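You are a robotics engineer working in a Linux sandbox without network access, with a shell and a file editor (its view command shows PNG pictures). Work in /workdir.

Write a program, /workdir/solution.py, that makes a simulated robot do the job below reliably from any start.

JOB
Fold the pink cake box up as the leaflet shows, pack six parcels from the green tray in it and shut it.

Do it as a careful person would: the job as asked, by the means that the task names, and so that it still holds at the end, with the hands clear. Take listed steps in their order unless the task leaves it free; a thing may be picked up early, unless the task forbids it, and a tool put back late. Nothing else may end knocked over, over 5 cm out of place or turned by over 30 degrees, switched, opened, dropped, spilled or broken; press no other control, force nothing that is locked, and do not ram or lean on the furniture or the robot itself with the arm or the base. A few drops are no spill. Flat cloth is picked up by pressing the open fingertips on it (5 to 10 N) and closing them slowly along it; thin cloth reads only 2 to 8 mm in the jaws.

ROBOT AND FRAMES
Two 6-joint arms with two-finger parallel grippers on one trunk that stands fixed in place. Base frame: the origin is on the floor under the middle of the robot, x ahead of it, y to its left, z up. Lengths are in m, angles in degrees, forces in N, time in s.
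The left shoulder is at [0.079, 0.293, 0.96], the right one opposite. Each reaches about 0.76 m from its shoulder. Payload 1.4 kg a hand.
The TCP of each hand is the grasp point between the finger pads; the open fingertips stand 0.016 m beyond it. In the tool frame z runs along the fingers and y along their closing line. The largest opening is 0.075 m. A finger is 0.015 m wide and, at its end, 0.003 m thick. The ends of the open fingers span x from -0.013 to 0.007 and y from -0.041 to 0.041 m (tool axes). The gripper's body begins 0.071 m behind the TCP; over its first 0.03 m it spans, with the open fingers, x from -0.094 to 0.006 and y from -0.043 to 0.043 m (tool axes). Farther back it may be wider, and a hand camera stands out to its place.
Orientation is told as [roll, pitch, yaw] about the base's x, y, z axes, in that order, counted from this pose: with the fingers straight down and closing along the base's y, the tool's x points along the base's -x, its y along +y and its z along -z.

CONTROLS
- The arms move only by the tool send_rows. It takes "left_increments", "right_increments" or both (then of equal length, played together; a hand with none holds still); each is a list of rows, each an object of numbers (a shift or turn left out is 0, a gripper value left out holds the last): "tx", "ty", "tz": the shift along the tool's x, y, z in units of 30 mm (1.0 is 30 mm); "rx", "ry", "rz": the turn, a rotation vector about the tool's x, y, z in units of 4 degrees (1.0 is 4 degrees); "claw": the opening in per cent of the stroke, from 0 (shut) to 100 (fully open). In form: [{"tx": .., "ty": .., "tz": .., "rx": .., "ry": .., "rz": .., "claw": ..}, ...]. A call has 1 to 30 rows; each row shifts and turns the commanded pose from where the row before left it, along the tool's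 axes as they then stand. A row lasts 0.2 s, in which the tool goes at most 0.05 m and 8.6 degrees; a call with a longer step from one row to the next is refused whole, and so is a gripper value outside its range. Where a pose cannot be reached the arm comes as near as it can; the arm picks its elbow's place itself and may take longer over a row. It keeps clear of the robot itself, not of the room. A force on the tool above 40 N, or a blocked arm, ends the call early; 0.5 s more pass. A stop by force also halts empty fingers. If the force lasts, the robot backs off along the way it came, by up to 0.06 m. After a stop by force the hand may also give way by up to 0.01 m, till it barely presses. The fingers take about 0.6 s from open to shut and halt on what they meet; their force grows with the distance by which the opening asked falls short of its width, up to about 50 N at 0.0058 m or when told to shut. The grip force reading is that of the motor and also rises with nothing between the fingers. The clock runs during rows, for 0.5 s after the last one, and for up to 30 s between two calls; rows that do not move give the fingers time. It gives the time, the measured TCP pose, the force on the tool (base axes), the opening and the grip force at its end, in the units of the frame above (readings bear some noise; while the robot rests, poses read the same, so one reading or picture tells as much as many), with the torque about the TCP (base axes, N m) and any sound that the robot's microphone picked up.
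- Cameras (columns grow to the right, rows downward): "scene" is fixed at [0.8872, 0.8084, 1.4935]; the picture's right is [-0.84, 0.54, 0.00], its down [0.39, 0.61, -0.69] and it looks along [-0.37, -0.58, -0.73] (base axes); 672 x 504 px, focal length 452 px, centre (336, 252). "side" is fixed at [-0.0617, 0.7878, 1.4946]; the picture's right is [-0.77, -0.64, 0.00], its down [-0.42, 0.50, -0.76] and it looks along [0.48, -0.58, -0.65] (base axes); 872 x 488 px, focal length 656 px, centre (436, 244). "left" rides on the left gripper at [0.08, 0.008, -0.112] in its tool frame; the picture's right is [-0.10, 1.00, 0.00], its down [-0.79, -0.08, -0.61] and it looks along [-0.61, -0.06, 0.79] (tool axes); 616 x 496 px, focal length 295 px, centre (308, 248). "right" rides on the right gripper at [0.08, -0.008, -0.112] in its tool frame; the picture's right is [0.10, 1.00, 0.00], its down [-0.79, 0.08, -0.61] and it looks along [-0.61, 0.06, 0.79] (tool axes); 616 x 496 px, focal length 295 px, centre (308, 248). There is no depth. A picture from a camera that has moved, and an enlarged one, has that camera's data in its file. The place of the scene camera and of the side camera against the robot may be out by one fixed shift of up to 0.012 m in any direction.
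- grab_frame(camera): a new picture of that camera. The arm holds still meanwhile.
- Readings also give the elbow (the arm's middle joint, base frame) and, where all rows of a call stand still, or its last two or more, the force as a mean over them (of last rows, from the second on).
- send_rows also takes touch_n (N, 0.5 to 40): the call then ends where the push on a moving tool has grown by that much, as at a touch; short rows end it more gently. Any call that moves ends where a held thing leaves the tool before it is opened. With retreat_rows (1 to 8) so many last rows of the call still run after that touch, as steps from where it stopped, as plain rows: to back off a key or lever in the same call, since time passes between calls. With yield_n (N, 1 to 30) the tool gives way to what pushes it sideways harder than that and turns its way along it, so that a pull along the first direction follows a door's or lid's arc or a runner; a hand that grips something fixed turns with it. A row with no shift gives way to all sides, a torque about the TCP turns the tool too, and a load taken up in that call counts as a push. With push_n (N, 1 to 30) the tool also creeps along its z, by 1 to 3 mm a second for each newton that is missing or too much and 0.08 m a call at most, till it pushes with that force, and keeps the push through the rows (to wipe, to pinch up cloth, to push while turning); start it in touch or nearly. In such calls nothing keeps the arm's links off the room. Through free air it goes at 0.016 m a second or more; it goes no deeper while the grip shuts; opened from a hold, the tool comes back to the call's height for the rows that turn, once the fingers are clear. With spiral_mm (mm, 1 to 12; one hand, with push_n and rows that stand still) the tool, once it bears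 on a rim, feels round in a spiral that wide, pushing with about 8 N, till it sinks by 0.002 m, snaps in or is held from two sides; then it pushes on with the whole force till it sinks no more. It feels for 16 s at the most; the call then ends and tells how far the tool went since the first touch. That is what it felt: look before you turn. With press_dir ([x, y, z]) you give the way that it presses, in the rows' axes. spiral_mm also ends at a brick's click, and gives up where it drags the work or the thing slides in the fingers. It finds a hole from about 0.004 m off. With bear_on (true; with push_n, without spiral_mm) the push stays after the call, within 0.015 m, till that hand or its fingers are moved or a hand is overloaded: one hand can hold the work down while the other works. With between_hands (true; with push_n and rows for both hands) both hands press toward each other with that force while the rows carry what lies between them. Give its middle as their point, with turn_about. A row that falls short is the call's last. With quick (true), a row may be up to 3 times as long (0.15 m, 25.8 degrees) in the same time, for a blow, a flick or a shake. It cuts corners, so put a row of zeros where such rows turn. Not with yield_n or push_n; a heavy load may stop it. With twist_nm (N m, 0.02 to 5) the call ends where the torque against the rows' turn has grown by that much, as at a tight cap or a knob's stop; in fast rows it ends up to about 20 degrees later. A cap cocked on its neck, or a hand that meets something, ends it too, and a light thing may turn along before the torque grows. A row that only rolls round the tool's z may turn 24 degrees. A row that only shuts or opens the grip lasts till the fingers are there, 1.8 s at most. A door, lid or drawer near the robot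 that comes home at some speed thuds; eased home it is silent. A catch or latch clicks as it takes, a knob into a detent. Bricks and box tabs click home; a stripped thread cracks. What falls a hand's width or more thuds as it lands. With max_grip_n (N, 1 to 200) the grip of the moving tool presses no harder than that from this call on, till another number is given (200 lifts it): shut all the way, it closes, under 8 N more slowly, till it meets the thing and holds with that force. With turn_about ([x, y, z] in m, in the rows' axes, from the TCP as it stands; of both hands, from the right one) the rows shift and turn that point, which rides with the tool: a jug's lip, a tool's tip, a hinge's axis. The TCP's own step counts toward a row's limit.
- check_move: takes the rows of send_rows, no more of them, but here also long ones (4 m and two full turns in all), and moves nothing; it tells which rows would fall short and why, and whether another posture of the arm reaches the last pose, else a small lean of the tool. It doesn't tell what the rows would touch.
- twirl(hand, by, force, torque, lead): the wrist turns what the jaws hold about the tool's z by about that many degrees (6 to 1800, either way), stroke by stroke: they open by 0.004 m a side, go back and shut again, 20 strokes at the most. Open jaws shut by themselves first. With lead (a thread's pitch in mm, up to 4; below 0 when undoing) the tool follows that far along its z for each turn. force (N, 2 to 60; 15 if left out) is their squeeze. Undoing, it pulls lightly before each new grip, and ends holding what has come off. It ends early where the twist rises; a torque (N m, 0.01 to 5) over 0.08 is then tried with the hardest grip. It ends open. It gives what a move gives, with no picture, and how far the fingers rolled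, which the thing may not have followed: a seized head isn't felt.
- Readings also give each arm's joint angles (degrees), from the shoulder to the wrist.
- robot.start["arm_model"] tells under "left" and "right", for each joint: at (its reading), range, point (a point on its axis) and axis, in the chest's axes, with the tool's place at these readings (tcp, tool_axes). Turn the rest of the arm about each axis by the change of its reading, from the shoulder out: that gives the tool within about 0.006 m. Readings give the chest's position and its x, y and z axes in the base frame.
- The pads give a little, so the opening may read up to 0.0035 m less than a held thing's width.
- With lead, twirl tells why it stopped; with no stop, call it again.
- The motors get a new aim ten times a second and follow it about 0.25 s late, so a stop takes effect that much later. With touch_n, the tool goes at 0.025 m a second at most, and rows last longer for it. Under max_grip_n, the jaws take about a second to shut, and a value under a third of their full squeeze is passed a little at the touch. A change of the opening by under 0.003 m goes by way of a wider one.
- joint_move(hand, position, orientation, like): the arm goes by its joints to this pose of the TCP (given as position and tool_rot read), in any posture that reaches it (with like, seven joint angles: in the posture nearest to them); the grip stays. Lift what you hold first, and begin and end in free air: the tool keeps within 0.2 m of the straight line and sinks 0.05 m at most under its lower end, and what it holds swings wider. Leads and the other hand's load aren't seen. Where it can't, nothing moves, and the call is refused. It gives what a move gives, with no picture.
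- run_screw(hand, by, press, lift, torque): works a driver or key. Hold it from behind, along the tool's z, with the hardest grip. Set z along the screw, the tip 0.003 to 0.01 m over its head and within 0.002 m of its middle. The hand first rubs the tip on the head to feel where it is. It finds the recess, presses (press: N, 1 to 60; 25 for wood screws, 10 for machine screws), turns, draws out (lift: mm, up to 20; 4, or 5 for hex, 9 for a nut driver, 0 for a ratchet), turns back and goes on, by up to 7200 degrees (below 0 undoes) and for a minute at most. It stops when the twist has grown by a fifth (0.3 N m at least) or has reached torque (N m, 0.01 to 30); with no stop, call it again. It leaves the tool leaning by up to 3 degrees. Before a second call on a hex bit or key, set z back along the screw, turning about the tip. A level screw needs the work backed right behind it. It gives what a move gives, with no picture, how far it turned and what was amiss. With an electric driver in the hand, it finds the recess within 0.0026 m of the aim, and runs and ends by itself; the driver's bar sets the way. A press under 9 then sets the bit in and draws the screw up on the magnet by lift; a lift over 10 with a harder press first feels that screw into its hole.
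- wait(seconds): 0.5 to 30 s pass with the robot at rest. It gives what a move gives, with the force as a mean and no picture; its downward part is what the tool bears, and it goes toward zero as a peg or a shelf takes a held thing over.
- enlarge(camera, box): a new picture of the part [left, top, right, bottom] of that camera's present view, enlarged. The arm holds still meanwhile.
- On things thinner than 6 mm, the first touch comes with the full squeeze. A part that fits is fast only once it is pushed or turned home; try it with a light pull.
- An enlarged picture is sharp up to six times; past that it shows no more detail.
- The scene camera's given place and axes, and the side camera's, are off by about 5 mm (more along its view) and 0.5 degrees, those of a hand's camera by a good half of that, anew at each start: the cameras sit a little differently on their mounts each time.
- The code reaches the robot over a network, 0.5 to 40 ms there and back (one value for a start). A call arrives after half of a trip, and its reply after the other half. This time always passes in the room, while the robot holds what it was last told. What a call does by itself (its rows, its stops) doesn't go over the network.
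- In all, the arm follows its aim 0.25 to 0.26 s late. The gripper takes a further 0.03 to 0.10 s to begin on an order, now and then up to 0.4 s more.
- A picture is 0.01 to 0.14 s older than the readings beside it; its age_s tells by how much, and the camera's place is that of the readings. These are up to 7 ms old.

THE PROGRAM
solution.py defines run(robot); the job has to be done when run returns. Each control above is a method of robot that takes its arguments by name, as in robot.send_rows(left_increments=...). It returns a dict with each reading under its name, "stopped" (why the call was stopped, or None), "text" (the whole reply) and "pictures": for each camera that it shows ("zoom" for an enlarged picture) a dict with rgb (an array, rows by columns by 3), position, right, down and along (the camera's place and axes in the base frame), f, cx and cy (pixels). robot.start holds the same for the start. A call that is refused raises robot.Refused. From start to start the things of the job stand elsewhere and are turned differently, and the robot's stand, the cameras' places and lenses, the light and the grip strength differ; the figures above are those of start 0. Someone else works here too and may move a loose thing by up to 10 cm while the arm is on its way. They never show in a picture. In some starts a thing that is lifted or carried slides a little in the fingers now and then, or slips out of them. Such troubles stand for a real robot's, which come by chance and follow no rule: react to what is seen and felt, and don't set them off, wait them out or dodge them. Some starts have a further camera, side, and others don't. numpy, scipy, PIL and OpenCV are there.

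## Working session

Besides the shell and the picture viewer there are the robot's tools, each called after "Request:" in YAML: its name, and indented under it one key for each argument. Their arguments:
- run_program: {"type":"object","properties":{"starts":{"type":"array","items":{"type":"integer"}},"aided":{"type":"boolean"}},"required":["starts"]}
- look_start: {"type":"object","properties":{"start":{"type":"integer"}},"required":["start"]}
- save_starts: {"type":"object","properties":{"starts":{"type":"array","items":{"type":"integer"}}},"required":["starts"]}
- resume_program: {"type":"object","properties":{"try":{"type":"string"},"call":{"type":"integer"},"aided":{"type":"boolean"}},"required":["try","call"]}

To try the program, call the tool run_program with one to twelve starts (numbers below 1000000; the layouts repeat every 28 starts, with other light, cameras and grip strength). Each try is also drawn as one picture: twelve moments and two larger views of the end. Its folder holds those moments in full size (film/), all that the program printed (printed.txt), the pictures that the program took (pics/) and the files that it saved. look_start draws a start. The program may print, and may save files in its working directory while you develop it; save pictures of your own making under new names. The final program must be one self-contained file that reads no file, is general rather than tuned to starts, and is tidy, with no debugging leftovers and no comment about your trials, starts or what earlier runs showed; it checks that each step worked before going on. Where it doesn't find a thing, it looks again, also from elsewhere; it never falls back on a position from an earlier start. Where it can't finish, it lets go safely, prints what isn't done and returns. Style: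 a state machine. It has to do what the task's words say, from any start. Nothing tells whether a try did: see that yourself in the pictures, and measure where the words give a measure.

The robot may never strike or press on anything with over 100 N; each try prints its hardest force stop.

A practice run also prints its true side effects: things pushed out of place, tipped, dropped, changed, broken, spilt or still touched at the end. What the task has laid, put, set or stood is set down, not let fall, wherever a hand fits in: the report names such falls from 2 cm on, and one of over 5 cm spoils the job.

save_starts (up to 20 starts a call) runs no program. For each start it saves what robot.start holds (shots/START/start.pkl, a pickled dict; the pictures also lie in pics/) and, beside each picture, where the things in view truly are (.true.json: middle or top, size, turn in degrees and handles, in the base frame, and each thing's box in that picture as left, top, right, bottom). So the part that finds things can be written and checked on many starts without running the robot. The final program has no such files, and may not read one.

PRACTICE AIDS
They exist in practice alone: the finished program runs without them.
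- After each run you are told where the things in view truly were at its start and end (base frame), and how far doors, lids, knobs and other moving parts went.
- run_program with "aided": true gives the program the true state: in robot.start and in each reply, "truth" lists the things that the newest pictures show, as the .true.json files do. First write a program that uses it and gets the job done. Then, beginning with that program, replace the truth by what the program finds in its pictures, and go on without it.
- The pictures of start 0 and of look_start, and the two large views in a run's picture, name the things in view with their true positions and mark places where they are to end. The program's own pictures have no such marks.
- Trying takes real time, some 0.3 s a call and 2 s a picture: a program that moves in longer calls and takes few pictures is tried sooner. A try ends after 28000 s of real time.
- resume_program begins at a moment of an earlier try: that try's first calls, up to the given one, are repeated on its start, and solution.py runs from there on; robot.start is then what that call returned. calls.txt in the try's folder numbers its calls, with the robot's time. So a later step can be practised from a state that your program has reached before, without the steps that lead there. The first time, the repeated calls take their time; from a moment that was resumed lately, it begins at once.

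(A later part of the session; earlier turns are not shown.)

```bash
cd /workdir; cat src/6_motion.py src/7_folds.py
```

```text
# ---------------------------------------------------------------- moving
def between(start, end, share):
    (p0, r0), (p1, r1) = start, end
    return p0 + share * (p1 - p0), r0 @ turn(share * turn_vector(r0.T @ r1))


def pose_gap(start, end):
    return np.linalg.norm(end[0] - start[0]), np.degrees(np.linalg.norm(turn_vector(start[1].T @ end[1])))


def held(values, k):
    return values[min(k, len(values) - 1)]


def raised(pose, height):
    return pose[0] + height * UP, pose[1]


class Mover:
    """Takes true poses of the hands and turns them into rows."""

    def __init__(self, robot, world):
        self.robot, self.world, self.arms = robot, world, world.arms
        self.aims = {name: arm.joints.copy() for name, arm in self.arms.items()}
        self.trims = {name: np.zeros(3) for name in self.arms}
        self.reply = robot.start

    def call(self, control, **arguments):
        reply = getattr(self.robot, control)(**arguments)
        if 'left_position' in reply:
            self.reply = reply
            for arm in self.arms.values():
                arm.read(reply)
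        return reply

    def rest(self, seconds=0.5):
        self.call('wait', seconds=seconds)

    def view(self, camera):
        return View(self.world, camera, self.call('grab_frame', camera=camera)['pictures'][camera])

    def squeeze(self, name):
        return self.reply[name + '_finger_force']

    def aim(self, name):
        """The true pose that the hand was last sent to."""
        return self.arms[name].true_chain(self.aims[name])[:2]

    def resume_from_reading(self, name):
        arm = self.arms[name]
        arm.command, self.aims[name], self.trims[name] = arm.reading, arm.joints.copy(), np.zeros(3)

    def along_lines(self, name, poses, speed=0.1, seed=None):
        """Joint angles for each row of a way along straight lines through the poses."""
        arm, joints = self.arms[name], self.aims[name] if seed is None else seed
        way, start = [], arm.true_chain(joints)[:2]
        for end in poses:
            distance, degrees = pose_gap(start, end)
            count = max(1, int(np.ceil(max(distance / (0.2 * speed), degrees / min(7., 100 * speed)) - 0.05)))
            for share in np.arange(1, count + 1) / count:
                last, joints = joints, arm.solve(*between(start, end, share), joints)
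                if joints is None or np.abs(joints - last).max() > 0.6:
                    raise Trouble(f'the {name} hand cannot reach {np.round(end[0], 3)}')
                way.append(joints)
            start = end
        return way

    def along_joints(self, name, start, end):
        chain, way = self.arms[name].chain, [start]
        for share in np.linspace(0, 1, 121)[1:]:
            joints = start + share * (end - start)
            distance, degrees = pose_gap(chain(way[-1])[:2], chain(joints)[:2])
            if distance > 0.036 or degrees > 6 or share == 1:
                way.append(joints)
        return way[1:]

    def rows_to(self, name, joints, claw):
        """The row that takes the commanded pose to these joint angles."""
        arm, self.aims[name] = self.arms[name], joints
        (p0, r0), (p1, r1) = arm.command, arm.chain(joints)[:2]
        distance, degrees = pose_gap((p0, r0), (p1 + self.trims[name], r1))
        p1, r1 = arm.command = between((p0, r0), (p1 + self.trims[name], r1), 1 / max(1, distance / 0.049, degrees / 8.5))
        values = np.r_[(p1 - p0) @ r0 / 0.03, np.degrees(turn_vector(r0.T @ r1)) / 4]
        row = dict(zip(('tx', 'ty', 'tz', 'rx', 'ry', 'rz'), map(float, values)))
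        if claw is not None:
            row['claw'] = float(np.clip(100 * claw / STROKE, 0, 100))
        return row

    def play(self, ways, claws=None, carrying=False, **options):
        """Send the hands along their ways of joint angles together. Returns why they were stopped, if so.

        Card that gives way between the jaws is reported as a lost load; unless a load is carried, the rows go on.
        """
        length, done = max(map(len, ways.values())), 0
        claws = {name: np.atleast_1d(claw) for name, claw in (claws or {}).items()}
        while done < length:
            rows = {name + '_increments': [self.rows_to(name, held(way, k), held(claws.get(name, [None]), k))
                                           for k in range(done, min(done + 30, length))] for name, way in ways.items()}
            reply = self.call('send_rows', **rows, **options)
            if reply['stopped']:
                ways = {**{name: [aim] for name, aim in self.aims.items()}, **ways}
                for name in self.arms:
                    self.resume_from_reading(name)
                row = re.search(r'row (\d+)', reply['stopped'])
                if carrying or not row or 'left the tool' not in reply['stopped']:
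                    return reply['stopped']
                done += max(int(row[1]) - 1, 1)
                continue
            for name in ways:
                distance, degrees = pose_gap(self.arms[name].command, self.arms[name].reading)
                if 'out of reach' in reply['text'] or distance > 0.09 or degrees > 28:
                    self.resume_from_reading(name)
                    return 'the arm did not follow'
            done += 30
        return None

    def line(self, name, poses, speed=0.1, opening=None, **options):
        claws = None if opening is None else {name: opening}
        return self.play({name: self.along_lines(name, poses, speed)}, claws, **options)

    def grip(self, name, opening, **options):
        return self.play({name: [self.aims[name]]}, {name: opening}, **options)

    def way_through(self, name, poses, pushes=None):
        """A row for each pose; a push is a force and the point of the tool that is to give it."""
        arm, joints, way = self.arms[name], self.aims[name], []
        for k, pose in enumerate(poses):
            joints = arm.solve(*pose, joints)
            if joints is None:
                raise Trouble(f'the {name} hand cannot reach {np.round(pose[0], 3)}')
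            way.append(arm.pushing(joints, *held(pushes, k)) if pushes else joints)
        return way

    def follow(self, name, poses, openings=None, pushes=None, **options):
        claws = None if openings is None else {name: openings}
        return self.play({name: self.way_through(name, poses, pushes)}, claws, **options)

    def way_to(self, name, pose, opening):
        """Up, over by the joints, and down to the pose; no higher than it needs to be."""
        arm, goal = self.arms[name], self.arms[name].solve(*pose)
        if goal is None:
            raise Trouble(f'the {name} hand cannot reach {np.round(pose[0], 3)}')
        margin = min(0.02, 0.003 + 0.15 * pose_gap(self.aim(name), pose)[0] + 0.02 * np.abs(goal - self.aims[name]).max())
        for height in (0, 0.08, 0.12, 0.17, 0.23, 0.3):
            up, down = self.way_up(name, self.aims[name], height), self.way_up(name, goal, height)
            over = self.along_joints(name, up[-1], down[-1])
            tcps, tools = map(np.array, zip(*(arm.true_chain(joints)[:2] for joints in [up[-1]] + over)))
            if self.world.room_for(name, tcps, tools, max(opening, arm.opening)).min() > margin:
                break
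        return up[1:] + over + down[-2::-1]

    def way_up(self, name, joints, height):
        arm, way = self.arms[name], [joints]
        tcp, tool = arm.true_chain(joints)[:2]
        rise = TABLE + height - tcp[2]
        for lift in np.linspace(0, rise, int(np.ceil(max(rise, 0) / 0.025)) + 1)[1:]:
            higher = arm.solve(tcp + lift * UP, tool, way[-1])
            way.append(way[-1] + [0, -0.06, 0, 0, 0, 0] if higher is None else higher)
        return way

    def travel(self, name, pose, opening=None):
        way = self.way_to(name, pose, self.arms[name].opening if opening is None else opening)
        return self.play({name: way + way[-1:]}, None if opening is None else {name: opening}, max_grip_n=200)

    def settle(self, name, pose, within=0.0008, tries=4):
        """Make up for friction and sag till the free hand truly stands at the pose."""
        arm = self.arms[name]
        for _ in range(tries):
            miss = pose[0] - arm.pose[0]
            if np.linalg.norm(miss) < within:
                break
            self.trims[name] = self.trims[name] + 0.8 * np.clip(self.aim(name)[0] - arm.pose[0], -0.01, 0.01)
            self.line(name, [pose, pose])
        return np.linalg.norm(pose[0] - arm.pose[0])


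TIP = mm(0, 0, 16)


def stances(lean=(0, 0), spread=(0, 12, 24, 36), headings=range(-180, 180, 20)):
    """Ways to hold a hand, each with its departure from the wanted lean (degrees toward x and y)."""
    for size in spread:
        for direction in range(0, 360, 45 if size else 360):
            x, y = np.add(lean, size * ray(direction))
            for heading in headings:
                yield size, turn(np.radians([y, -x, 0])) @ about(UP, heading) @ FINGERS_DOWN


def handiest(world, hand, motions, opening, room=0.012, **scene):
    """Of these motions (cost, TCPs, tool axes and whatever else), the one that suits the arm best, or None."""
    arm, motions = world.arms[hand], list(motions)
    costs, tcps, tools = (np.array(column) for column in list(zip(*motions))[:3])
    joints, slack = arm.reach(tcps, tools)
    slack = np.where(np.abs(np.diff(joints, axis=1, prepend=joints[:, :1])).max((1, 2)) < 1.5, slack.min(1), -1)
    worths = np.minimum(slack, 22) - costs - 1.5 * np.abs(joints[:, 0] - arm.joints).max(1)
    best, chosen = -np.inf, None
    for k in np.argsort(-worths):
        if worths[k] <= best:
            break
        if slack[k] > 4:
            spare = world.room_for(hand, tcps[k], tools[k], opening, **scene).min()
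            if spare > 0 and (worth := worths[k] - 1500 * max(room - spare, 0)) > best:
                best, chosen = worth, motions[k]
    return chosen


# ---------------------------------------------------------------- folding a flap with one hand
WIDE = 0.074
PIN = 23
# For each flap that lies flat at first: its length, and the stretch of its hinge that has a straight edge.
FLAPS = {'near': (0.04905, -0.068, 0.068), 'far': (0.04905, -0.068, 0.068),
         'near wing': (0.041, 0.199, 0.263), 'far wing': (0.041, -0.263, -0.199),
         'tuck': (0.04, -0.06, 0.06), 'inner': (0.0457, -0.024, 0.024)}


def fold_for(rest):
    """How far a crease must be folded, and held, to spring back to this angle."""
    return (rest + 6.2) / 0.648


class Section:
    """The plane across a crease, in which a hand with its jaws across that crease works.

    Points are (outward, up) from the hinge; with a tilt above 0 the fingers point outward. The hand may also be
    pitched along the hinge, and flipped. Its inner finger is the one on the parent panel's side.
    """

    def __init__(self, world, hinge, hand, offset, pitch, flip):
        parent, point, out, _ = PANELS[hinge]
        fold, shift = world.frames()[parent]
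        self.hinge, self.hand, self.offset, self.pitch, self.flip = hinge, hand, offset, pitch, flip
        self.out = unit((fold @ out) * [1, 1, 0])
        self.along = cross(self.out, UP)
        self.origin = fold @ point + shift + offset * self.along
        self.origin[2] = TABLE + CARD / 2
        self.upright = about(self.out, pitch) @ np.column_stack([-flip * self.along, flip * self.out, -UP])
        self.corner = 0. if pitch == 0 else 0.005 if self.upright[2, 0] < 0 else -0.006

    def inner_tip(self, opening):
        return np.array([self.corner, -self.flip * opening / 2, FINGERTIP])

    def pose(self, point, tilt, opening):
        """The pose that puts the inner fingertip at this point."""
        tool = about(self.along, tilt) @ self.upright
        return self.origin + point[0] * self.out + point[1] * UP - tool @ self.inner_tip(opening), tool

    def press(self, force, opening, outer_share=0., inward=0.1):
        return -force * (UP + inward * self.out), self.inner_tip((opening + CARD) * (1 - 2 * outer_share))


def foothold(inset, tilt):
    """Where the inner fingertip stands on the parent panel."""
    return np.array([-inset, CARD / 2 + 0.003 * max(0, ray(tilt)[1])])


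def nip_span(length, angle, tilt, inset):
    """The opening at which the outer finger bears on the flap, and how far up that finger the flap's edge lies."""
    foot, outside = foothold(inset, tilt), ray(angle - 90)
    edge = length * ray(angle) + CARD / 2 * outside - foot
    opening = edge @ ray(tilt) if angle < 90 + tilt else (CARD / 2 - foot @ outside) / (ray(tilt) @ outside)
    return opening, edge @ ray(tilt + 90)


def plan_nip(world, hinge, inset, wanted):
    """The handiest section across the crease, and how far the hand can tilt in it."""
    _, first, last = FLAPS[hinge]
    tilts, options = np.linspace(-4, wanted, 12), []
    for offset, pitch, flip in product(np.linspace(first, last, 5), (0, 12, -12, 24, -24), (1, -1)):
        section = Section(world, hinge, 'left', offset, pitch, flip)
        tcps, tools = map(np.array, zip(*(section.pose(foothold(inset, t), t, 0.065) for t in tilts)))
        joints, slack = world.arms['left'].reach(tcps, tools)
        free = (slack > 5) & (np.abs(joints - joints[0]).max(1) < 2.5)
        if free[tilts < 25].all():
            free[1:] &= world.room_for('left', tcps[1:], tools[1:], 0.065, carried_by([hinge])) > 0
            count = int(np.cumprod(free).sum())
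            if count and tilts[count - 1] > 22:
                worth = (tilts[count - 1] - 0.3 * abs(pitch) + 0.4 * min(slack[:count].min(), 20)
                         - 80 * abs(offset - (first + last) / 2))
                options.append((worth, section, tilts[count - 1]))
    if not options:
        raise Trouble(f'the {hinge} flap is out of reach')
    return max(options, key=lambda option: option[0])[1:]


def nip(mover, hinge, goal):
    """Pin the parent panel with one fingertip, and fold the flap farther with the other.

    The edge of a low flap cannot slide on the finger, so the hand tilts about the pinning fingertip and carries it
    up; a flap that stands at 40 degrees or more is folded on by the jaws. From flat, it takes three nips or so.
    """
    length, start = FLAPS[hinge][0], max(mover.world.angles[hinge], 0)
    flat, steep = start < 8, start > 36
    inset = min(0.9 * length, WIDE - 0.005 - length * ray(start)[0])
    section, most = plan_nip(mover.world, hinge, inset, 36 if flat else 40 if steep else 52)
    hand, arm = section.hand, mover.arms[section.hand]
    span, depth = nip_span(length, start, 0, inset)
    lean, share = (-2.8, 0.2) if flat else (0., 0.)
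    print('nip',hinge,'s %.0f p %d f %d inset %.0f t %.0f'%(section.offset*1e3,section.pitch,section.flip,inset*1e3,most))

    def carried(tilt):
        """The opening with the edge still as far up the finger as at first."""
        return inset * ray(tilt)[0] + np.sqrt(max(length ** 2 - (max(depth, 0) + inset * ray(tilt)[1]) ** 2, 0))

    def over(height, opening=WIDE):
        return section.pose(foothold(inset, 0) + [0, height], lean, opening)

    edge = length * ray(start)[1]
    mover.travel(hand, over(edge + 0.012), WIDE)
    mover.settle(hand, over(edge + 0.008), 0.0012, 2)
    descent = [over(height) for height in np.linspace(edge + 0.008, 0.003, int(edge / 0.012) + 2)[1:]]
    mover.follow(hand, descent + [over(0)] * 3, None,
                 [section.press(force, WIDE, share, 0) for force in [0] * (len(descent) + 1) + [5, 10]])
    trace(mover, section, 'touch')
    tilts = np.linspace(0, most, int(most / 4.5) + 2)
    if steep:
        upright = nip_span(length, min(goal, 90), 0, inset)[0] - 0.001
        openings = np.linspace(WIDE, upright, 5)[1:]
        mover.follow(hand, [over(0, held(openings, k)) for k in range(5)], openings,
                     [section.press(16, opening) for opening in openings])
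        trace(mover, section, 'shut')
        angles = np.r_[np.linspace(90, 100, len(tilts)), np.linspace(100, goal, 9)[1:]]
        tilts = np.r_[tilts, [most] * 8]
        spans = np.array([nip_span(length, min(angle, goal), tilt, inset)[0] for angle, tilt in zip(angles, tilts)])
        for part in np.array_split(np.arange(len(tilts)), 3):
            mover.follow(hand, [section.pose(foothold(inset, tilts[k]), tilts[k], spans[k]) for k in part], spans[part] - 0.0015,
                         [section.press(PIN, spans[k]) for k in part])
            trace(mover, section, '%.0f/%.0f' % (tilts[part[-1]], spans[part[-1]] * 1e3))
    else:
        mover.follow(hand, [over(0, span - 0.001)] * 5, [span - 0.016],
                     [section.press(force, span, share) for force in (13, 13, 13, 16, 19)], max_grip_n=9)
        trace(mover, section, 'shut')
        spans = np.array([carried(tilt) for tilt in tilts]) + arm.opening - span
        for part in np.array_split(np.arange(len(tilts)), 1 if flat else 2):
            mover.follow(hand, [section.pose(foothold(inset, tilts[k]), tilts[k], spans[k]) for k in part],
                         [spans[part[-1]] - 0.007], [section.press(PIN, spans[k]) for k in part], max_grip_n=13 if flat else 7)
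            trace(mover, section, '%.0f/%.0f' % (tilts[part[-1]], spans[part[-1]] * 1e3))
    if not flat:
        mover.rest(6 if steep else 3)
        trace(mover, section, 'held')
    openings = np.linspace(arm.opening, WIDE, int((WIDE - arm.opening) / 0.016) + 2)[1:]
    tilts = np.linspace(most, 10, int(most / 8) + 2)[1:]
    mover.follow(hand, [section.pose(foothold(inset, most), most, o) for o in openings]
                 + [section.pose(foothold(inset, t) + [0, 0.003 * k], t, WIDE) for k, t in enumerate(tilts)]
                 + [section.pose([-inset, height], 10, WIDE) for height in (0.035, 0.065)],
                 openings, [section.press(PIN * part, o, 0, 0) for part, o in [(0.6, o) for o in openings]
                            + [(0.3, WIDE), (0, WIDE)]], max_grip_n=200)
    return section


# ---------------------------------------------------------------- folding with both hands
def lowest_tip(tool):
    """The corner of the shut fingertips that comes down first."""
    return mm(*(np.clip(-tool[2, :2] * 12, -1, 1) * [5.5, 2.5]), 16)


def plan_pin(world, hand, spots, other):
    """The pose in which the shut fingers best hold the card down at one of these spots of the box."""
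    away = unit(world.box_place - world.arms[hand].points[0])[:2]
    motions = []
    for spot in spots:
        point = np.r_[world.in_room(spot)[:2], TABLE + CARD]
        motions += [(0.3 * cost, [point + 0.004 * UP - tool @ lowest_tip(tool)], [tool])
                    for cost, tool in stances(25 * away, (0, 14, 28), range(-180, 180, 30))]
    motion = handiest(world, hand, motions, 0, 0.003, other=other)
    return motion and (motion[1][0] - 0.004 * UP, motion[2][0])


def pin(mover, hand, pose, force):
    mover.travel(hand, raised(pose, 0.015), 0.)
    mover.follow(hand, [raised(pose, 0.007), raised(pose, 0.002)] + [pose] * 3, None,
                 [(-part * force * UP, lowest_tip(pose[1])) for part in (0, 0, 0.2, 0.6, 1)])


def unpin(mover, hand, pose, force):
    mover.follow(hand, [pose] * 2 + [raised(pose, height) for height in (0.005, 0.02, 0.04)], None,
                 [(-part * force * UP, lowest_tip(pose[1])) for part in (0.5, 0)])


def ear_grip(world, ear, angle, flip, pitch, lead=0):
    """The pose in which the jaws hold the upper edge of an ear of an upright wall, or stand askew by a lead."""
    wall, hinge, out, outline = PANELS[ear]
    fold, shift = world.frames({wall: 91, ear: angle})[ear]
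    along = unit((world.frames({wall: 91, ear: angle + lead})[ear][0] @ out) * [1, 1, 0])
    tool = about(cross(along, UP), pitch) @ np.column_stack([flip * along, flip * cross(along, UP), -UP])
    return fold @ (hinge + 0.04 * out + [0.12 * np.sign(outline[0, 0]), 0, 0]) + shift - tool @ TIP, tool


def plan_ear(world, ear, start, goal):
    """The grip that turns an ear the farthest: its flip, pitch and lead, and the angle that it gets to."""
    for end in np.arange(goal, start + 60, -12):
        motions = []
        for flip, pitch, lead in product((1, -1), (0, 10, -10, 20, -20), (0, 12, 24)):
            poses = [ear_grip(world, ear, angle, flip, pitch) for angle in np.linspace(start + lead, end, 6)]
            tcps, tools = map(np.array, zip(ear_grip(world, ear, start, flip, pitch, lead), *poses))
            motions.append((0.3 * abs(pitch) + 0.5 * lead, tcps, tools, flip, pitch, lead, end))
        motion = handiest(world, 'left', motions, 0.004, 0, ignore=[ear, PANELS[ear][0]], other=[])
        if motion:
            return motion[3:]
    return None


def turn_ear(mover, ear):
    """Pinch an ear and turn it about its crease, past the right angle and back; the other hand holds the box."""
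    world, arm, start = mover.world, mover.arms['left'], mover.world.angles[ear]
    plan = plan_ear(world, ear, start, 157)
    if plan is None:
        raise Trouble(f'the {ear} is out of reach')
    flip, pitch, lead, end = plan
    rest = min(89, 0.565 * (end - 13.5) + 10)
    out, back = ([ear_grip(world, ear, angle, flip, pitch) for angle in np.linspace(a, b, int(abs(b - a) / 8) + 2)]
                 for a, b in ((start + lead, end), (end, rest)))
    first = ear_grip(world, ear, start, flip, pitch, lead)
    swept = [block for pose in out[::3] + out[-1:] for block in arm.blocks(arm.reach(*pose)[0], 0.03)]
    anchor = plan_pin(world, 'right', [mm(x, -160, 0) for x in (-60, 0, 60)], swept)
    if anchor is None:
        raise Trouble('the right hand cannot hold the box down')
    print(ear, plan, world.in_box(anchor[0]).round(3), anchor[1][:, 2].round(2))
    mover.travel('left', raised(first, 0.04), 0.032 + lead / 2000)
    pin(mover, 'right', anchor, 14)
    mover.settle('left', raised(first, 0.035), 0.002, 2)
    mover.follow('left', [raised(first, height) for height in (0.022, 0.01, 0, 0)])
    mover.follow('left', [between(first, out[0], share) for share in (0.3, 0.6, 1, 1)], 0.)

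    mover.follow('left', out + out[-1:] * 18 + back + back[-1:])

    mover.follow('left', back[-1:] * 3 + [raised(back[-1], height) for height in (0.01, 0.03, 0.05)], 0.024)
    unpin(mover, 'right', anchor, 14)
    world.expect(ear, rest - 2, 4)


# ---------------------------------------------------------------- the front wall
CREASE_MOMENT = 0.19


def lifting_steps():
    """The outer finger goes under the raised edge of the inner wall and carries the whole front up.

    Each step is the inner fingertip's place, the tilt, the opening, the force, and the share of the outer finger.
    """
    def step(tip, force=(0, 0)):
        return tip - 0.045 * ray(-28), -28, 0.045, np.array(force, float), 1.

    steps = [step(mm(*tip)) for tip in ((116, 28), (110, 14), (107, 6), (106, 2.5), (106, 2))]
    steps += [step(mm(out, 2), (-push, 0)) for out, push in ((100, 1), (95, 2), (93, 3), (93, 3))]
    for angle in np.r_[3, 6, 10:95:6]:
        force = 2 * ray(angle + 90) - np.interp(angle, [30, 70], [3, 0]) * ray(angle)
        steps.append(step(np.interp(angle, [40, 90], [0.093, 0.084]) * ray(angle), force))
    return steps + steps[-1:] * 8 + [step(mm(*tip)) for tip in ((20, 86), (45, 80), (70, 75), (88, 82), (95, 100))]


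def rolling_steps():
    """The inner finger pushes the front up and rolls the inner wall over, while the outer one backs the wall.

    It bears close to the rim and then slides away from it, so that the rim folds ahead of the inner crease.
    """
    top, radius = np.array([0, 0.0491]), 0.025
    steps = [(np.array([out, up]), -32, 0., np.zeros(2), 0.) for out, up in ((0.08, 0.105), (0.1, 0.085), (0.1, 0.055))]
    for angle in range(36, 90, 9):
        steps.append(((top[1] + radius) * ray(angle) + 0.0045 * ray(angle - 90), -32, 0., 2.5 * ray(angle + 90), 0.))
    for angle in range(90, 187, 8):
        tip = top + radius * ray(angle) + np.interp(angle, [90, 180], [0.0045, CARD / 2]) * ray(angle - 90)
        tilt = np.interp(angle, [90, 186], [-30, -22])
        backing = np.interp(angle, [90, 114, 162, 186], [0.006, 0.02, 0.02, CARD / 2])
        steps.append((tip, tilt, (backing - tip[0]) / ray(tilt)[0], np.array([-4, 7 * ray(angle)[0]]), 0.))
    for height, tilt, press in zip(np.linspace(0.043, 0.016, 7), np.linspace(-19, 4, 7), np.linspace(7, 3, 7)):
        steps.append((np.array([-0.025, height]), tilt, 0.0265 / ray(tilt)[0], np.array([-3, -press]), 0.))
    return steps


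def section_way(section, steps):
    """The poses, openings and pushes of these steps."""
    return ([section.pose(tip, tilt, opening) for tip, tilt, opening, _, _ in steps], [step[2] for step in steps],
            [(force[0] * section.out + force[1] * UP, section.inner_tip(opening * (1 - 2 * share)))
             for _, _, opening, force, share in steps])


def plan_front(world, steps):
    """The section in which the right hand best goes through these steps, and where the left one pins the floor."""
    motions, steps = [], steps[::4] + steps[-1:]
    for offset, pitch, flip in product((0, -0.02, 0.02), range(-40, 41, 8), (1, -1)):
        section = Section(world, 'front', 'right', offset, pitch, flip)
        tcps, tools = map(np.array, zip(*section_way(section, steps)[0]))
        motions.append((0.4 * abs(pitch) + 200 * abs(offset), tcps + 0.004 * UP, tools, section))
    motion = handiest(world, 'right', motions, 0.02, 0, ignore=PANELS, other=[])
    if motion is None:
        return None
    arm = world.arms['right']
    swept = [block for joints, step in zip(arm.reach(*motion[1:3])[0], steps) for block in arm.blocks(joints, step[2])]
    anchor = plan_pin(world, 'left', [mm(x, 30, 0) for x in (0, -30, 30)], swept)
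    return anchor and (motion[3], anchor)


def lift_front(mover):
    world = mover.world
    section, anchor = plan_front(world, lifting_steps())
    print(section.offset, section.pitch, section.flip, world.in_box(anchor[0]).round(3), anchor[1][:, 2].round(2))
    pin(mover, 'left', anchor, 20)
    poses, openings, pushes = section_way(section, lifting_steps())
    mover.travel('right', poses[0], openings[0])
    mover.settle('right', poses[0], 0.0012, 2)
    for part in (slice(0, 5), slice(5, 9), slice(9, 14), slice(14, 20), slice(20, 34), slice(34, None)):
        mover.follow('right', poses[part], None, pushes[part]); trace(mover, section, 'lift')
    unpin(mover, 'left', anchor, 20)
    world.expect('front', 50, 6)


def roll_front(mover):
    world = mover.world
    section, anchor = plan_front(world, rolling_steps())
    print(section.offset, section.pitch, section.flip, world.in_box(anchor[0]).round(3), anchor[1][:, 2].round(2))
    pin(mover, 'left', anchor, 25)
    poses, openings, pushes = section_way(section, rolling_steps())
    mover.travel('right', poses[1], 0.)
    mover.settle('right', poses[1], 0.0012, 2)
    for part in (slice(2, 13), slice(13, 17), slice(17, 20), slice(20, 22), slice(22, 24), slice(24, 26), slice(26, None)):
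        mover.follow('right', poses[part], openings[part], pushes[part]); trace(mover, section, 'roll')
    checkpoint(mover, 'mid', (section.offset, section.pitch, section.flip, anchor))
    return section, anchor
```

```bash
cd /workdir; cat dev/dev.py dev/common.py dev/e15.py dev/e16.py; cat b build.py p
```

```text
# ======== dev only
import pickle, base64, zlib
np.set_printoptions(suppress=True,linewidth=200,precision=2)
LOG=[]
def print(*a): LOG.append(' '.join(map(str,a)))
def save(n,im): cv2.imwrite(n,im[...,::-1])
class Spy:
    def __init__(s,robot,n=0): s._r=robot; s.n=n; s.start=robot.start; s.Refused=robot.Refused; s.log=[]; s.truth=None
    def __getattr__(s,k):
        f=getattr(s._r,k)
        def g(**a):
            r=f(**a); s.n+=1
            s.log.append((s.n,k,{x:y for x,y in a.items()},{x:y for x,y in r.items() if x not in('pictures',)}))
            if r.get('truth'): s.truth=r['truth']
            if r.get('stopped'): print('  STOP',s.n,r['stopped'][:90])
            for l in r['text'].split('\n'):
                if not l.startswith(('stop','left_','right_','chest','time','taken','stops')) and 'joints allow' not in l and 'times; it' not in l: print('  >',s.n,l[:200])
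            return r
        return g
def tang(spy):
    return ' '.join('%s=%.1f'%(''.join(w[0] for w in t['name'].split()[3:]),t['now']) for t in spy.truth or [] if 'now' in t and abs(t['now'])>0.5)+' | '+str([(t['centre'],t['yaw'],t['tilt']) for t in spy.truth or [] if t['name']=='pink cake box'])
SHOTS=[]
def snap(m,tag,at=(0,0,0.03),half=0.2,hand=None):
    w=m.world; c=SCENECAM[0]; d=w.in_room(at)-c['position']; z=d@c['along']
    u,v=c['cx']+c['f']*(d@c['right'])/z,c['cy']+c['f']*(d@c['down'])/z; r=c['f']*half/z
    im=m.robot.enlarge(camera='scene',box=[float(x) for x in(u-r,v-.75*r,u+r,v+.75*r)])['pictures']['zoom']['rgb'].copy()
    cv2.putText(im,f'{m.robot.n} {tag}',(5,25),0,0.8,(255,255,0),2); SHOTS.append(im)
    print(m.robot.n,tag,tang(m.robot))
    if hand: SHOTS.append(m.robot.grab_frame(camera=hand)['pictures'][hand]['rgb'])
def show(m,h,tag=''):
    w=m.world; a=w.arms[h]; p,R=a.pose; c,C=m.aim(h)
    print('  ',m.robot.n,h[0],tag,'tip',(w.in_box(p+R@[0,0,.016])*1e3+[0,0,1.5]).round(1),'err',((p-c)@w.box_axes*1e3).round(1),np.degrees(turn_vector(R@C.T)@w.box_axes).round(1),'F',(a.force@w.box_axes).round(1),'w',a.opening,m.reply[h+'_finger_force'])
def tips(m,h,tag=''):
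    w=m.world; a=w.arms[h]; p,R=a.pose
    print('  ',m.robot.n,h[0],tag,*[(w.in_box(p+R@[0,s*a.opening/2,.016])*1e3+[0,0,1.5]).round(1) for s in(1,-1)],'F',(a.force@w.box_axes).round(1),'w',a.opening,m.reply[h+'_finger_force'])
def grid(ims,n=3,size=(480,360)):
    ims=[cv2.resize(i,size,interpolation=cv2.INTER_AREA) for i in ims]; ims+= [ims[0]*0]*(-len(ims)%n)
    return np.vstack([np.hstack(ims[i:i+n]) for i in range(0,len(ims),n)])
SCENECAM=[]; CHECKS={}
def checkpoint(m,tag,extra=None):
    w=m.world
    CHECKS[tag]=pickle.dumps(dict(n=m.robot.n,start={k:v for k,v in START[0].items() if k not in('pictures','truth')},cam=SCENECAM[0],state=w.state,cover=w.cover,blocks=w.blocks,aims=m.aims,trims=m.trims,cmd={h:a.command for h,a in w.arms.items()},reply={k:v for k,v in m.reply.items() if k not in('pictures','truth')},extra=extra))
    print('CHECK',tag,m.robot.n)
START=[]
def begin(robot):
    if RESUME:
        d=pickle.loads(zlib.decompress(base64.b64decode(RESUME))); spy=Spy(robot,d['n']); START.append(d['start']); SCENECAM.append(d['cam'])
        w=World(d['start']); w.state[:]=d['state']; w.cover=d['cover']; w.blocks=d.get('blocks',{}); m=Mover(spy,w); m.aims=d['aims']; m.trims=d['trims']; m.reply=d['reply']
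        for h,a in w.arms.items(): a.read(d['reply']); a.command=d['cmd'][h]
        return m,d['extra']
    spy=Spy(robot); START.append(robot.start); SCENECAM.append({k:v for k,v in robot.start['pictures']['scene'].items() if k!='rgb'})
    return Mover(spy,World(robot.start)),None
def finish(m):
    for k in range(0,len(SHOTS),9): save(f'shots{k//9}.png',grid(SHOTS[k:k+9]))
    pickle.dump(CHECKS,open('checks.pkl','wb')); pickle.dump(m.robot.log,open('log.pkl','wb'))
    open('log.txt','w').write('\n'.join(LOG)+'\n')
def run(robot):
    m,extra=begin(robot)
    try: experiment(m,extra)
    except Exception:
        import traceback; print('\n'.join(l[:150] for l in traceback.format_exc().split('\n')[-9:] if '^^' not in l))
    finally: finish(m)
import time

SHORT={'near':'left side','far':'right side','near wing':'left lid wing','far wing':'right lid wing','rim':'wall top','inner':'inner wall','front':'front wall','back':'back wall','near front ear':'left front ear','far front ear':'right front ear','near back ear':'left back ear','far back ear':'right back ear','lid':'box lid','tuck':'tuck'}
def now(m,part):
    r=[t['now'] for t in m.robot.truth or [] if t['name'].endswith(SHORT.get(part,part))]
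    return r[0] if r else None
def boxtruth(m): return [(t['centre'][:2],t['yaw']) for t in m.robot.truth or [] if t['name']=='pink cake box']
def trace(m,c,tag=''):
    h=c.hand; a=m.arms[h]; p,R=a.pose
    T=[(p+R@c.inner_tip(k*a.opening)-c.origin)*1e3 for k in(1,-1)]
    print('  ',m.robot.n,h[0],tag,'A',*[np.array([t@c.out,t[2]]).round(1) for t in T],'t %.0f'%np.degrees(np.arctan2(R[:,2]@c.out,-R[2,2])),'F',np.array([a.force@c.out,a.force[2]]).round(),'w',a.opening,m.reply[h+'_finger_force'],'=',now(m,c.hinge),*([now(m,k) for k in ('inner','front','rim')] if c.hinge in('rim','front','inner') else []))
def hp(w,tip,heading,lean=(0,0),at=(0,0)):
    """tip: mm box frame (z over table); lean: fingers point toward +x,+y by degrees; at: tool x,y of ref point (mm)"""
    R=about(UP,np.degrees(w.state[BOX][2]))@turn(np.radians([lean[1],-lean[0],0]))@about(UP,heading)@FINGERS_DOWN
    p=w.in_room(mm(tip[0],tip[1],0)); p[2]=TABLE+tip[2]/1000
    return p-R@mm(at[0],at[1],16),R
def park(m,h):
    s=1 if h=='left' else -1
    m.travel(h,(np.array([0.28,s*0.42,0.93]),about(UP,s*25)@FINGERS_DOWN))
LOOKS=[]
def keep(m,h,pic,**k):
    w=m.world; LOOKS.append(dict(n=m.robot.n,cam=h,pic=pic,state=w.state.copy(),cover=w.cover.astype('f4'),reply={k:v for k,v in m.reply.items() if k not in('pictures','truth')},truth=m.robot.truth,**k))
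    pickle.dump(({k:v for k,v in START[0].items() if k not in('pictures','truth')},LOOKS),open('looks.pkl','wb'))
def picture(m,h,**k):
    pic=m.call('grab_frame',camera=h)['pictures'][h]; keep(m,h,pic,**k); return View(m.world,h,pic)
def look(m,h,loose={},d=0.02):
    w=m.world; v=picture(m,h,loose=loose,d=d); w.search_box(v,d,4,loose); f=w.fit_box(v,(8,5,5,3,3,3))
    print(m.robot.n,'fit %.2f %d'%f,(w.box_place[:2]*1e3).round(1),'%.1f'%np.degrees(w.state[BOX][2]),boxtruth(m),{k:(round(float(w.angles[k]),1),now(m,k)) for k in loose})
    return f
def drag(m,h,dx,dy,at=(0,0)):
    w=m.world; p=hp(w,(*at,3),0,(0,0)); m.travel(h,raised(p,.01),0.); push=[(-UP*6,mm(0,0,16))]
    m.follow(h,[p]*3,None,push); d=np.array([dx,dy,0]); n=int(np.linalg.norm(d)/.008)+1
    m.follow(h,[(p[0]+d*k/n,p[1]) for k in range(1,n+1)],None,[(-UP*6+3*unit(d),mm(0,0,16))]); got=m.arms[h].pose[0]-p[0]
    m.follow(h,[m.arms[h].pose]*2+[raised(m.arms[h].pose,z) for z in(.01,.04,.08,.1,.1,.1)]); w.state[BOX][3:5]+=got[:2]; print('dragged',got*1e3); look(m,h,d=.03)
def look_at(m,c,a):
    for u in ((-.14,-.12,-.1,-.08) if a<8 else (-.01,0.01,-.03) if a<36 else (-.07,-.05,-.09)):
        p=c.pose([u,.085],10,0)
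        if m.arms['left'].reach(*p)[1]>3: m.travel('left',p,0.); break
    m.rest()
def fold(m,hinge,rest,tries=6):
    w=m.world; goal=fold_for(rest)
    for k in range(tries):
        a=w.angles[hinge]
        if a>rest-4: return True
        c=nip(m,hinge,goal)
        look_at(m,c,a)
        for e in carried_by([hinge])-{hinge}: w.expect(e,w.angles[e],4)
        look(m,'left',{hinge:(max(a-6,0),30 if a<8 else 65 if a<36 else 110)}); SHOTS.append(LOOKS[-1]['pic']['rgb'])
        if a>36 and w.angles[hinge]>72: goal+=0.8*(rest-w.angles[hinge])/.648
def experiment(m,extra):
    w=m.world
    if extra is None:
        for ear in ('far back ear','near back ear','near front ear','far front ear'): w.expect(ear,-20 if 'far' in ear else -10,3)
        w.expect('near',88,1); w.expect('far',90,1)
        for ear in ('near front ear','far front ear','far back ear','near back ear'):
            while w.angles[ear]<80:
                turn_ear(m,ear); print('=>',now(m,ear),now(m,PANELS[ear][0]),boxtruth(m),m.reply['time']); park(m,'right')
        checkpoint(m,'ears',0); extra=0
    if extra==0:
        m.travel('left',hp(w,(0,-60,100),-90),0.); m.rest(); look(m,'left'); c=nip(m,'inner',50); w.expect('inner',14,5)
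        m.travel('left',hp(w,(0,-60,100),-90),0.); m.rest(); look(m,'left',{'inner':(0,30)}); checkpoint(m,'nipped')
        lift_front(m); checkpoint(m,'lifted',1); extra=1
    if extra==1: c,anchor=roll_front(m)
    else:
        off,pitch,flip,anchor=extra; c=Section(w,'front','right',off,pitch,flip)
    def go(tag,steps,claw=None,**o):
        P,O,F=section_way(c,[(np.array(t)/1e3,ti,op/1e3,np.array(f,float),0.5) for t,ti,op,f in steps])
        m.follow('right',P,O if claw is None else claw,F,**o); trace(m,c,tag); print('      L',m.arms['left'].force,boxtruth(m))
    go('sq',[((-23,14),4,24,(-1,0)),((-19,14),4,20,(-1,3))],[0.018])
    go('sq',[((-16,14),4,18,(-1,5)),((-13,14),3,15,(-1,5))],[0.011])
    go('sq',[((-10,14),2,12,(-1,5)),((-8,14),1,9.6,(-1,5))],[0.006])
    go('down',[((-8,14),1,9.6,(-1,0)),((-8,14),1,9.6,(-1,-5))],[0.006])
    go('ease',[((-8,14),1,9.6,(-1,-5))]*3,[0.0095])
    go('open',[((-20,14),0,30,(0,0))]*3,max_grip_n=200)
    go('up',[((-20,z),0,30,(0,0)) for z in (25,40,60,80)])
    unpin(m,'left',anchor,25)
    park(m,'right'); m.travel('left',hp(w,(0,0,90),-90),0.); m.rest(); SHOTS.append(picture(m,'left').rgb); print(tang(m.robot))
    checkpoint(m,'front'); snap(m,'front')
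def experiment(m,extra):
    w=m.world
    for hinge in ('far','near'):
        w.expect(hinge,84,3); goal=fold_for(93)
        for k in range(3):
            c=nip(m,hinge,goal)
            for u in (-.07,-.04,-.1):
                p=c.pose([u,.085],10,0)
                if m.arms['left'].reach(*p)[1]<3: continue
                m.travel('left',p,0.); m.rest()
                for e in carried_by([hinge])-{hinge}: w.expect(e,w.angles[e],3)
                look(m,'left',{hinge:(70,110)}); SHOTS.append(LOOKS[-1]['pic']['rgb'])
            a=now(m,hinge) or w.angles[hinge]
            if a>90.5: break
            goal+=(93-a)/.648
    checkpoint(m,'sides')
#!/bin/bash
cd /workdir; cat dev/common.py dev/$1.py > dev/x.py; ./build.py dev/x.py $2 $3
#!/usr/bin/env python3
"""build.py [experiment.py [run_dir checkpoint]]"""
import sys,glob,pickle,base64,zlib
s=''.join(open(f).read() for f in sorted(glob.glob('/workdir/src/*.py')))
if len(sys.argv)>1:
    res=''
    if len(sys.argv)>2:
        b=pickle.load(open(f'/workdir/runs/{sys.argv[2]}/checks.pkl','rb'))[sys.argv[3]]; res=base64.b64encode(zlib.compress(b)).decode(); print('resume call',pickle.loads(b)['n'])
    s+=open('/workdir/dev/dev.py').read()+open(sys.argv[1]).read()+f'\nRESUME="{res}"\n'
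compile(s,'s','exec'); open('/workdir/solution.py','w').write(s)
#!/bin/bash
d=$(ls -d /workdir/runs/* | tail -1); [ -n "$1" ] && d=$(ls -d /workdir/runs/$1* | tail -1); echo $d; cat $d/log.txt | cut -c1-${W:-200}; rm -f /workdir/pics/shots*; cp $d/shots*.png /workdir/pics/ 2>/dev/null
```

```bash
cd /workdir; cp -r src bak/src_0430; ./p 052; ls runs/052*/ runs/052*/film; cat dev/tr2.py dev/tr.py
```

```text
/workdir/runs/052_start18
near front ear (-1, 0, 0, np.float64(157.0)) [ 0.07 -0.17  0.02] [-0.1   0.63 -0.77]
=> 89.5 88.0 [([0.395, 0.15], 2.0)] 478.3
far front ear (1, 10, 24, np.float64(157.0)) [-0.06 -0.17  0.02] [ 0.23  0.32 -0.92]
=> 74.1 88.1 [([0.424, 0.16], -13.0)] 512.8
far back ear (1, 10, 0, np.float64(157.0)) [ 0.06 -0.16  0.02] [ 0.23  0.32 -0.92]
=> -19.9 88.1 [([0.424, 0.16], -13.0)] 546.0
near back ear (-1, 0, 0, np.float64(157.0)) [ 0.06 -0.16  0.02] [ 0.23  0.32 -0.92]
=> 86.3 82.7 [([0.392, 0.143], 0.0)] 577.7
CHECK ears 296
299 fit 0.47 220 [381.7 145.8] 1.4 [([0.392, 0.143], 0.0)] {}
nip inner s 12 p 12 f -1 inset 23 t 36
   303 l touch A [-23.6   1.4] [49.9 -2.2] t -3 F [-1. 16.] w 0.0736 0.0 = 0.3 0.3 0.0 -0.3
   304 l shut A [-22.2  -0.8] [46.8 -3.9] t -2 F [-2. 25.] w 0.069 5.8 = 0.1 0.1 -0.0 0.1
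   305 l 36/62 A [-21.1  -2.3] [24.8 31.3] t 36 F [ 3. 20.] w 0.0568 6.1 = 32.1 32.1 -0.1 19.0
309 fit 0.50 215 [387.2 145.5] 0.3 [([0.393, 0.143], 0.0)] {'inner': (16.9, 10.4)}
CHECK nipped 309
0 0 -1 [0.03 0.03 0.02] [ 0.34 -0.16 -0.93]
   315 r lift A [65.5 22.6] [105.1   2. ] t -27 F [0. 2.] w 0.0446 0.3 = 0.0 10.4 0.0 4.5
   316 r lift A [51.6 22.7] [91.4  1.9] t -28 F [6. 1.] w 0.0449 1.4 = -0.0 13.3 -0.0 7.1
   317 r lift A [41.1 52.5] [80.4 30.8] t -29 F [ 1. -3.] w 0.0449 0.8 = 11.6 19.2 11.6 12.2
   318 r lift A [ 4.3 94.3] [43.6 72.7] t -29 F [ 3. -2.] w 0.0449 0.8 = 44.7 21.1 44.7 13.9
   319 r lift A [-52.4 108.3] [-13.5  86.5] t -29 F [5. 1.] w 0.0446 0.2 = 83.9 20.8 83.9 13.6
   320 r lift A [ 51.7 116.5] [91.2 95.7] t -28 F [-0. -2.] w 0.0446 0.1 = 42.2 12.9 42.2 7.0
CHECK lifted 321
0 8 -1 [-0.    0.04  0.02] [ 0.32 -0.59 -0.74]
   327 r roll A [-18.2  84. ] [ 8.2 68.4] t -31 F [1. 4.] w 0.0307 0.5 = 90.2 20.3 90.2 12.8
   328 r roll A [-30.6  72.5] [ 7.9 52. ] t -28 F [2. 5.] w 0.0436 1.0 = 91.3 32.2 91.3 23.0
   329 r roll A [-35.1  62.7] [ 2.7 44.6] t -26 F [4. 6.] w 0.0419 1.2 = 91.5 38.1 91.5 33.0
   330 r roll A [-30.1  55.8] [-2.8 44.1] t -23 F [ 7. 13.] w 0.0297 6.2 = 93.5 38.9 93.5 38.7
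   331 r roll A [-33.9  51.8] [-5.8 42.9] t -18 F [ 9. 19.] w 0.0294 8.8 = 97.2 37.1 97.2 41.9
   332 r roll A [-35.4  50.5] [-8.5 45.3] t -11 F [ 9. 28.] w 0.0274 0.1 = 97.6 35.9 97.6 43.3
   333 r roll A [-33.6  43.6] [-8.2 43.8] t 0 F [ 7. 34.] w 0.0254 0.1 = 97.6 35.0 97.6 44.6
CHECK mid 333
   334 r sq A [-32.2  44.6] [-14.7  44.7] t 0 F [ 0. 29.] w 0.0175 0.0 = 97.4 35.0 97.4 45.1
      L [-1.3  5.8 26.6] [([0.393, 0.143], 0.0)]
   335 r sq A [-29.5  45.3] [-17.  45.] t -1 F [ 0. 29.] w 0.0125 5.6 = 97.2 33.1 97.2 47.2
      L [-0.8  4.7 25.8] [([0.393, 0.143], 0.0)]
   336 r sq A [-27.   45.3] [-20.1  44.9] t -4 F [-0. 29.] w 0.0069 2.3 = 96.8 28.2 96.8 51.9
      L [-1.6  6.1 25.9] [([0.393, 0.143], 0.0)]
   337 r down A [-26.7  41.9] [-19.8  41.5] t -4 F [-1. 39.] w 0.0069 1.2 = 96.8 24.3 96.8 55.4
      L [-1.4  5.6 25.7] [([0.393, 0.143], 0.0)]
   338 r ease A [-29.   41.8] [-19.2  41.1] t -4 F [ 2. 36.] w 0.0099 0.3 = 96.3 21.9 96.3 58.7
      L [-1.05  4.42 26.62] [([0.393, 0.143], 0.0)]
   339 r open A [-46.4  44.9] [-17.2  41.8] t -6 F [-3. 33.] w 0.0294 0.0 = 95.7 20.9 95.7 60.6
      L [-1.44  5.31 26.46] [([0.393, 0.143], 0.0)]
   340 r up A [-26.5  79.9] [ 3.5 79.3] t -1 F [-0. -0.] w 0.03 0.2 = 76.9 25.9 76.9 45.0
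      L [-1.3  4.4 27.7] [([0.393, 0.142], 0.0)]
iw=18.1 wt=31.1 fw=55.4 rs=80.4 lfe=89.4 rfe=81.1 ls=80.2 lbe=85.9 | [([0.395, 0.151, 0.721], 0.0, 0)]
CHECK front 345
346 front iw=18.1 wt=31.1 fw=55.4 rs=80.4 lfe=89.4 rfe=81.1 ls=80.2 lbe=85.9 | [([0.395, 0.151, 0.721], 0.0, 0)]
runs/052_start18/:
calls.txt
checks.pkl
film
film.png
log.pkl
log.txt
looks.pkl
pics
printed.txt
shots0.png
solution.py

runs/052_start18/film:
00_447s.png
01_475s.png
02_475s.png
03_505s.png
04_537s.png
05_570s.png
06_570s.png
07_600s.png
08_633s.png
09_667s.png
10_667s.png
11_667s.png
import pickle,glob,sys
d=sorted(glob.glob('/workdir/runs/'+sys.argv[1]+'*'))[-1]
for n,k,a,r in pickle.load(open(d+'/log.pkl','rb')):
    if not int(sys.argv[2])<=n<=int(sys.argv[3]) or 'left_position' not in r: continue
    T=r.get('truth') or []
    b=[t for t in T if t['name']=='pink cake box']
    print(n,'L' if 'left_increments' in a else 'R',len(a.get('left_increments',a.get('right_increments',[]))),*(b and (b[0]['centre'],b[0]['yaw'],b[0]['tilt'])),' '.join('%s=%.0f'%(''.join(w[0] for w in t['name'].split()[3:]),t['now']) for t in T if 'now' in t and abs(t['now'])>1.5),*[x for h in sys.argv[4:] for x in (h[0],[round(v*1e3) for v in r[h+'_position']],[round(v) for v in r[h+'_tool_rot']],[round(v) for v in r[h+'_ft_force']],r[h+'_moment'],r[h+'_grip_width'])])
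import pickle,sys,glob
d=sorted(glob.glob('/workdir/runs/'+(sys.argv[1] if len(sys.argv)>1 else '')+'*'))[-1]
for n,k,a,r in pickle.load(open(d+'/log.pkl','rb')):
    T=r.get('truth') or []
    b=[t for t in T if t['name']=='pink cake box']
    print(n,k[:4],r.get('time'),len(a.get('left_increments',a.get('right_increments',[]))),b and (b[0]['centre'],b[0]['yaw'],b[0]['tilt']),' '.join('%s=%.1f'%(''.join(w[0] for w in t['name'].split()[3:]),t['now']) for t in T if 'now' in t and abs(t['now'])>.5),r.get('left_position'))
```

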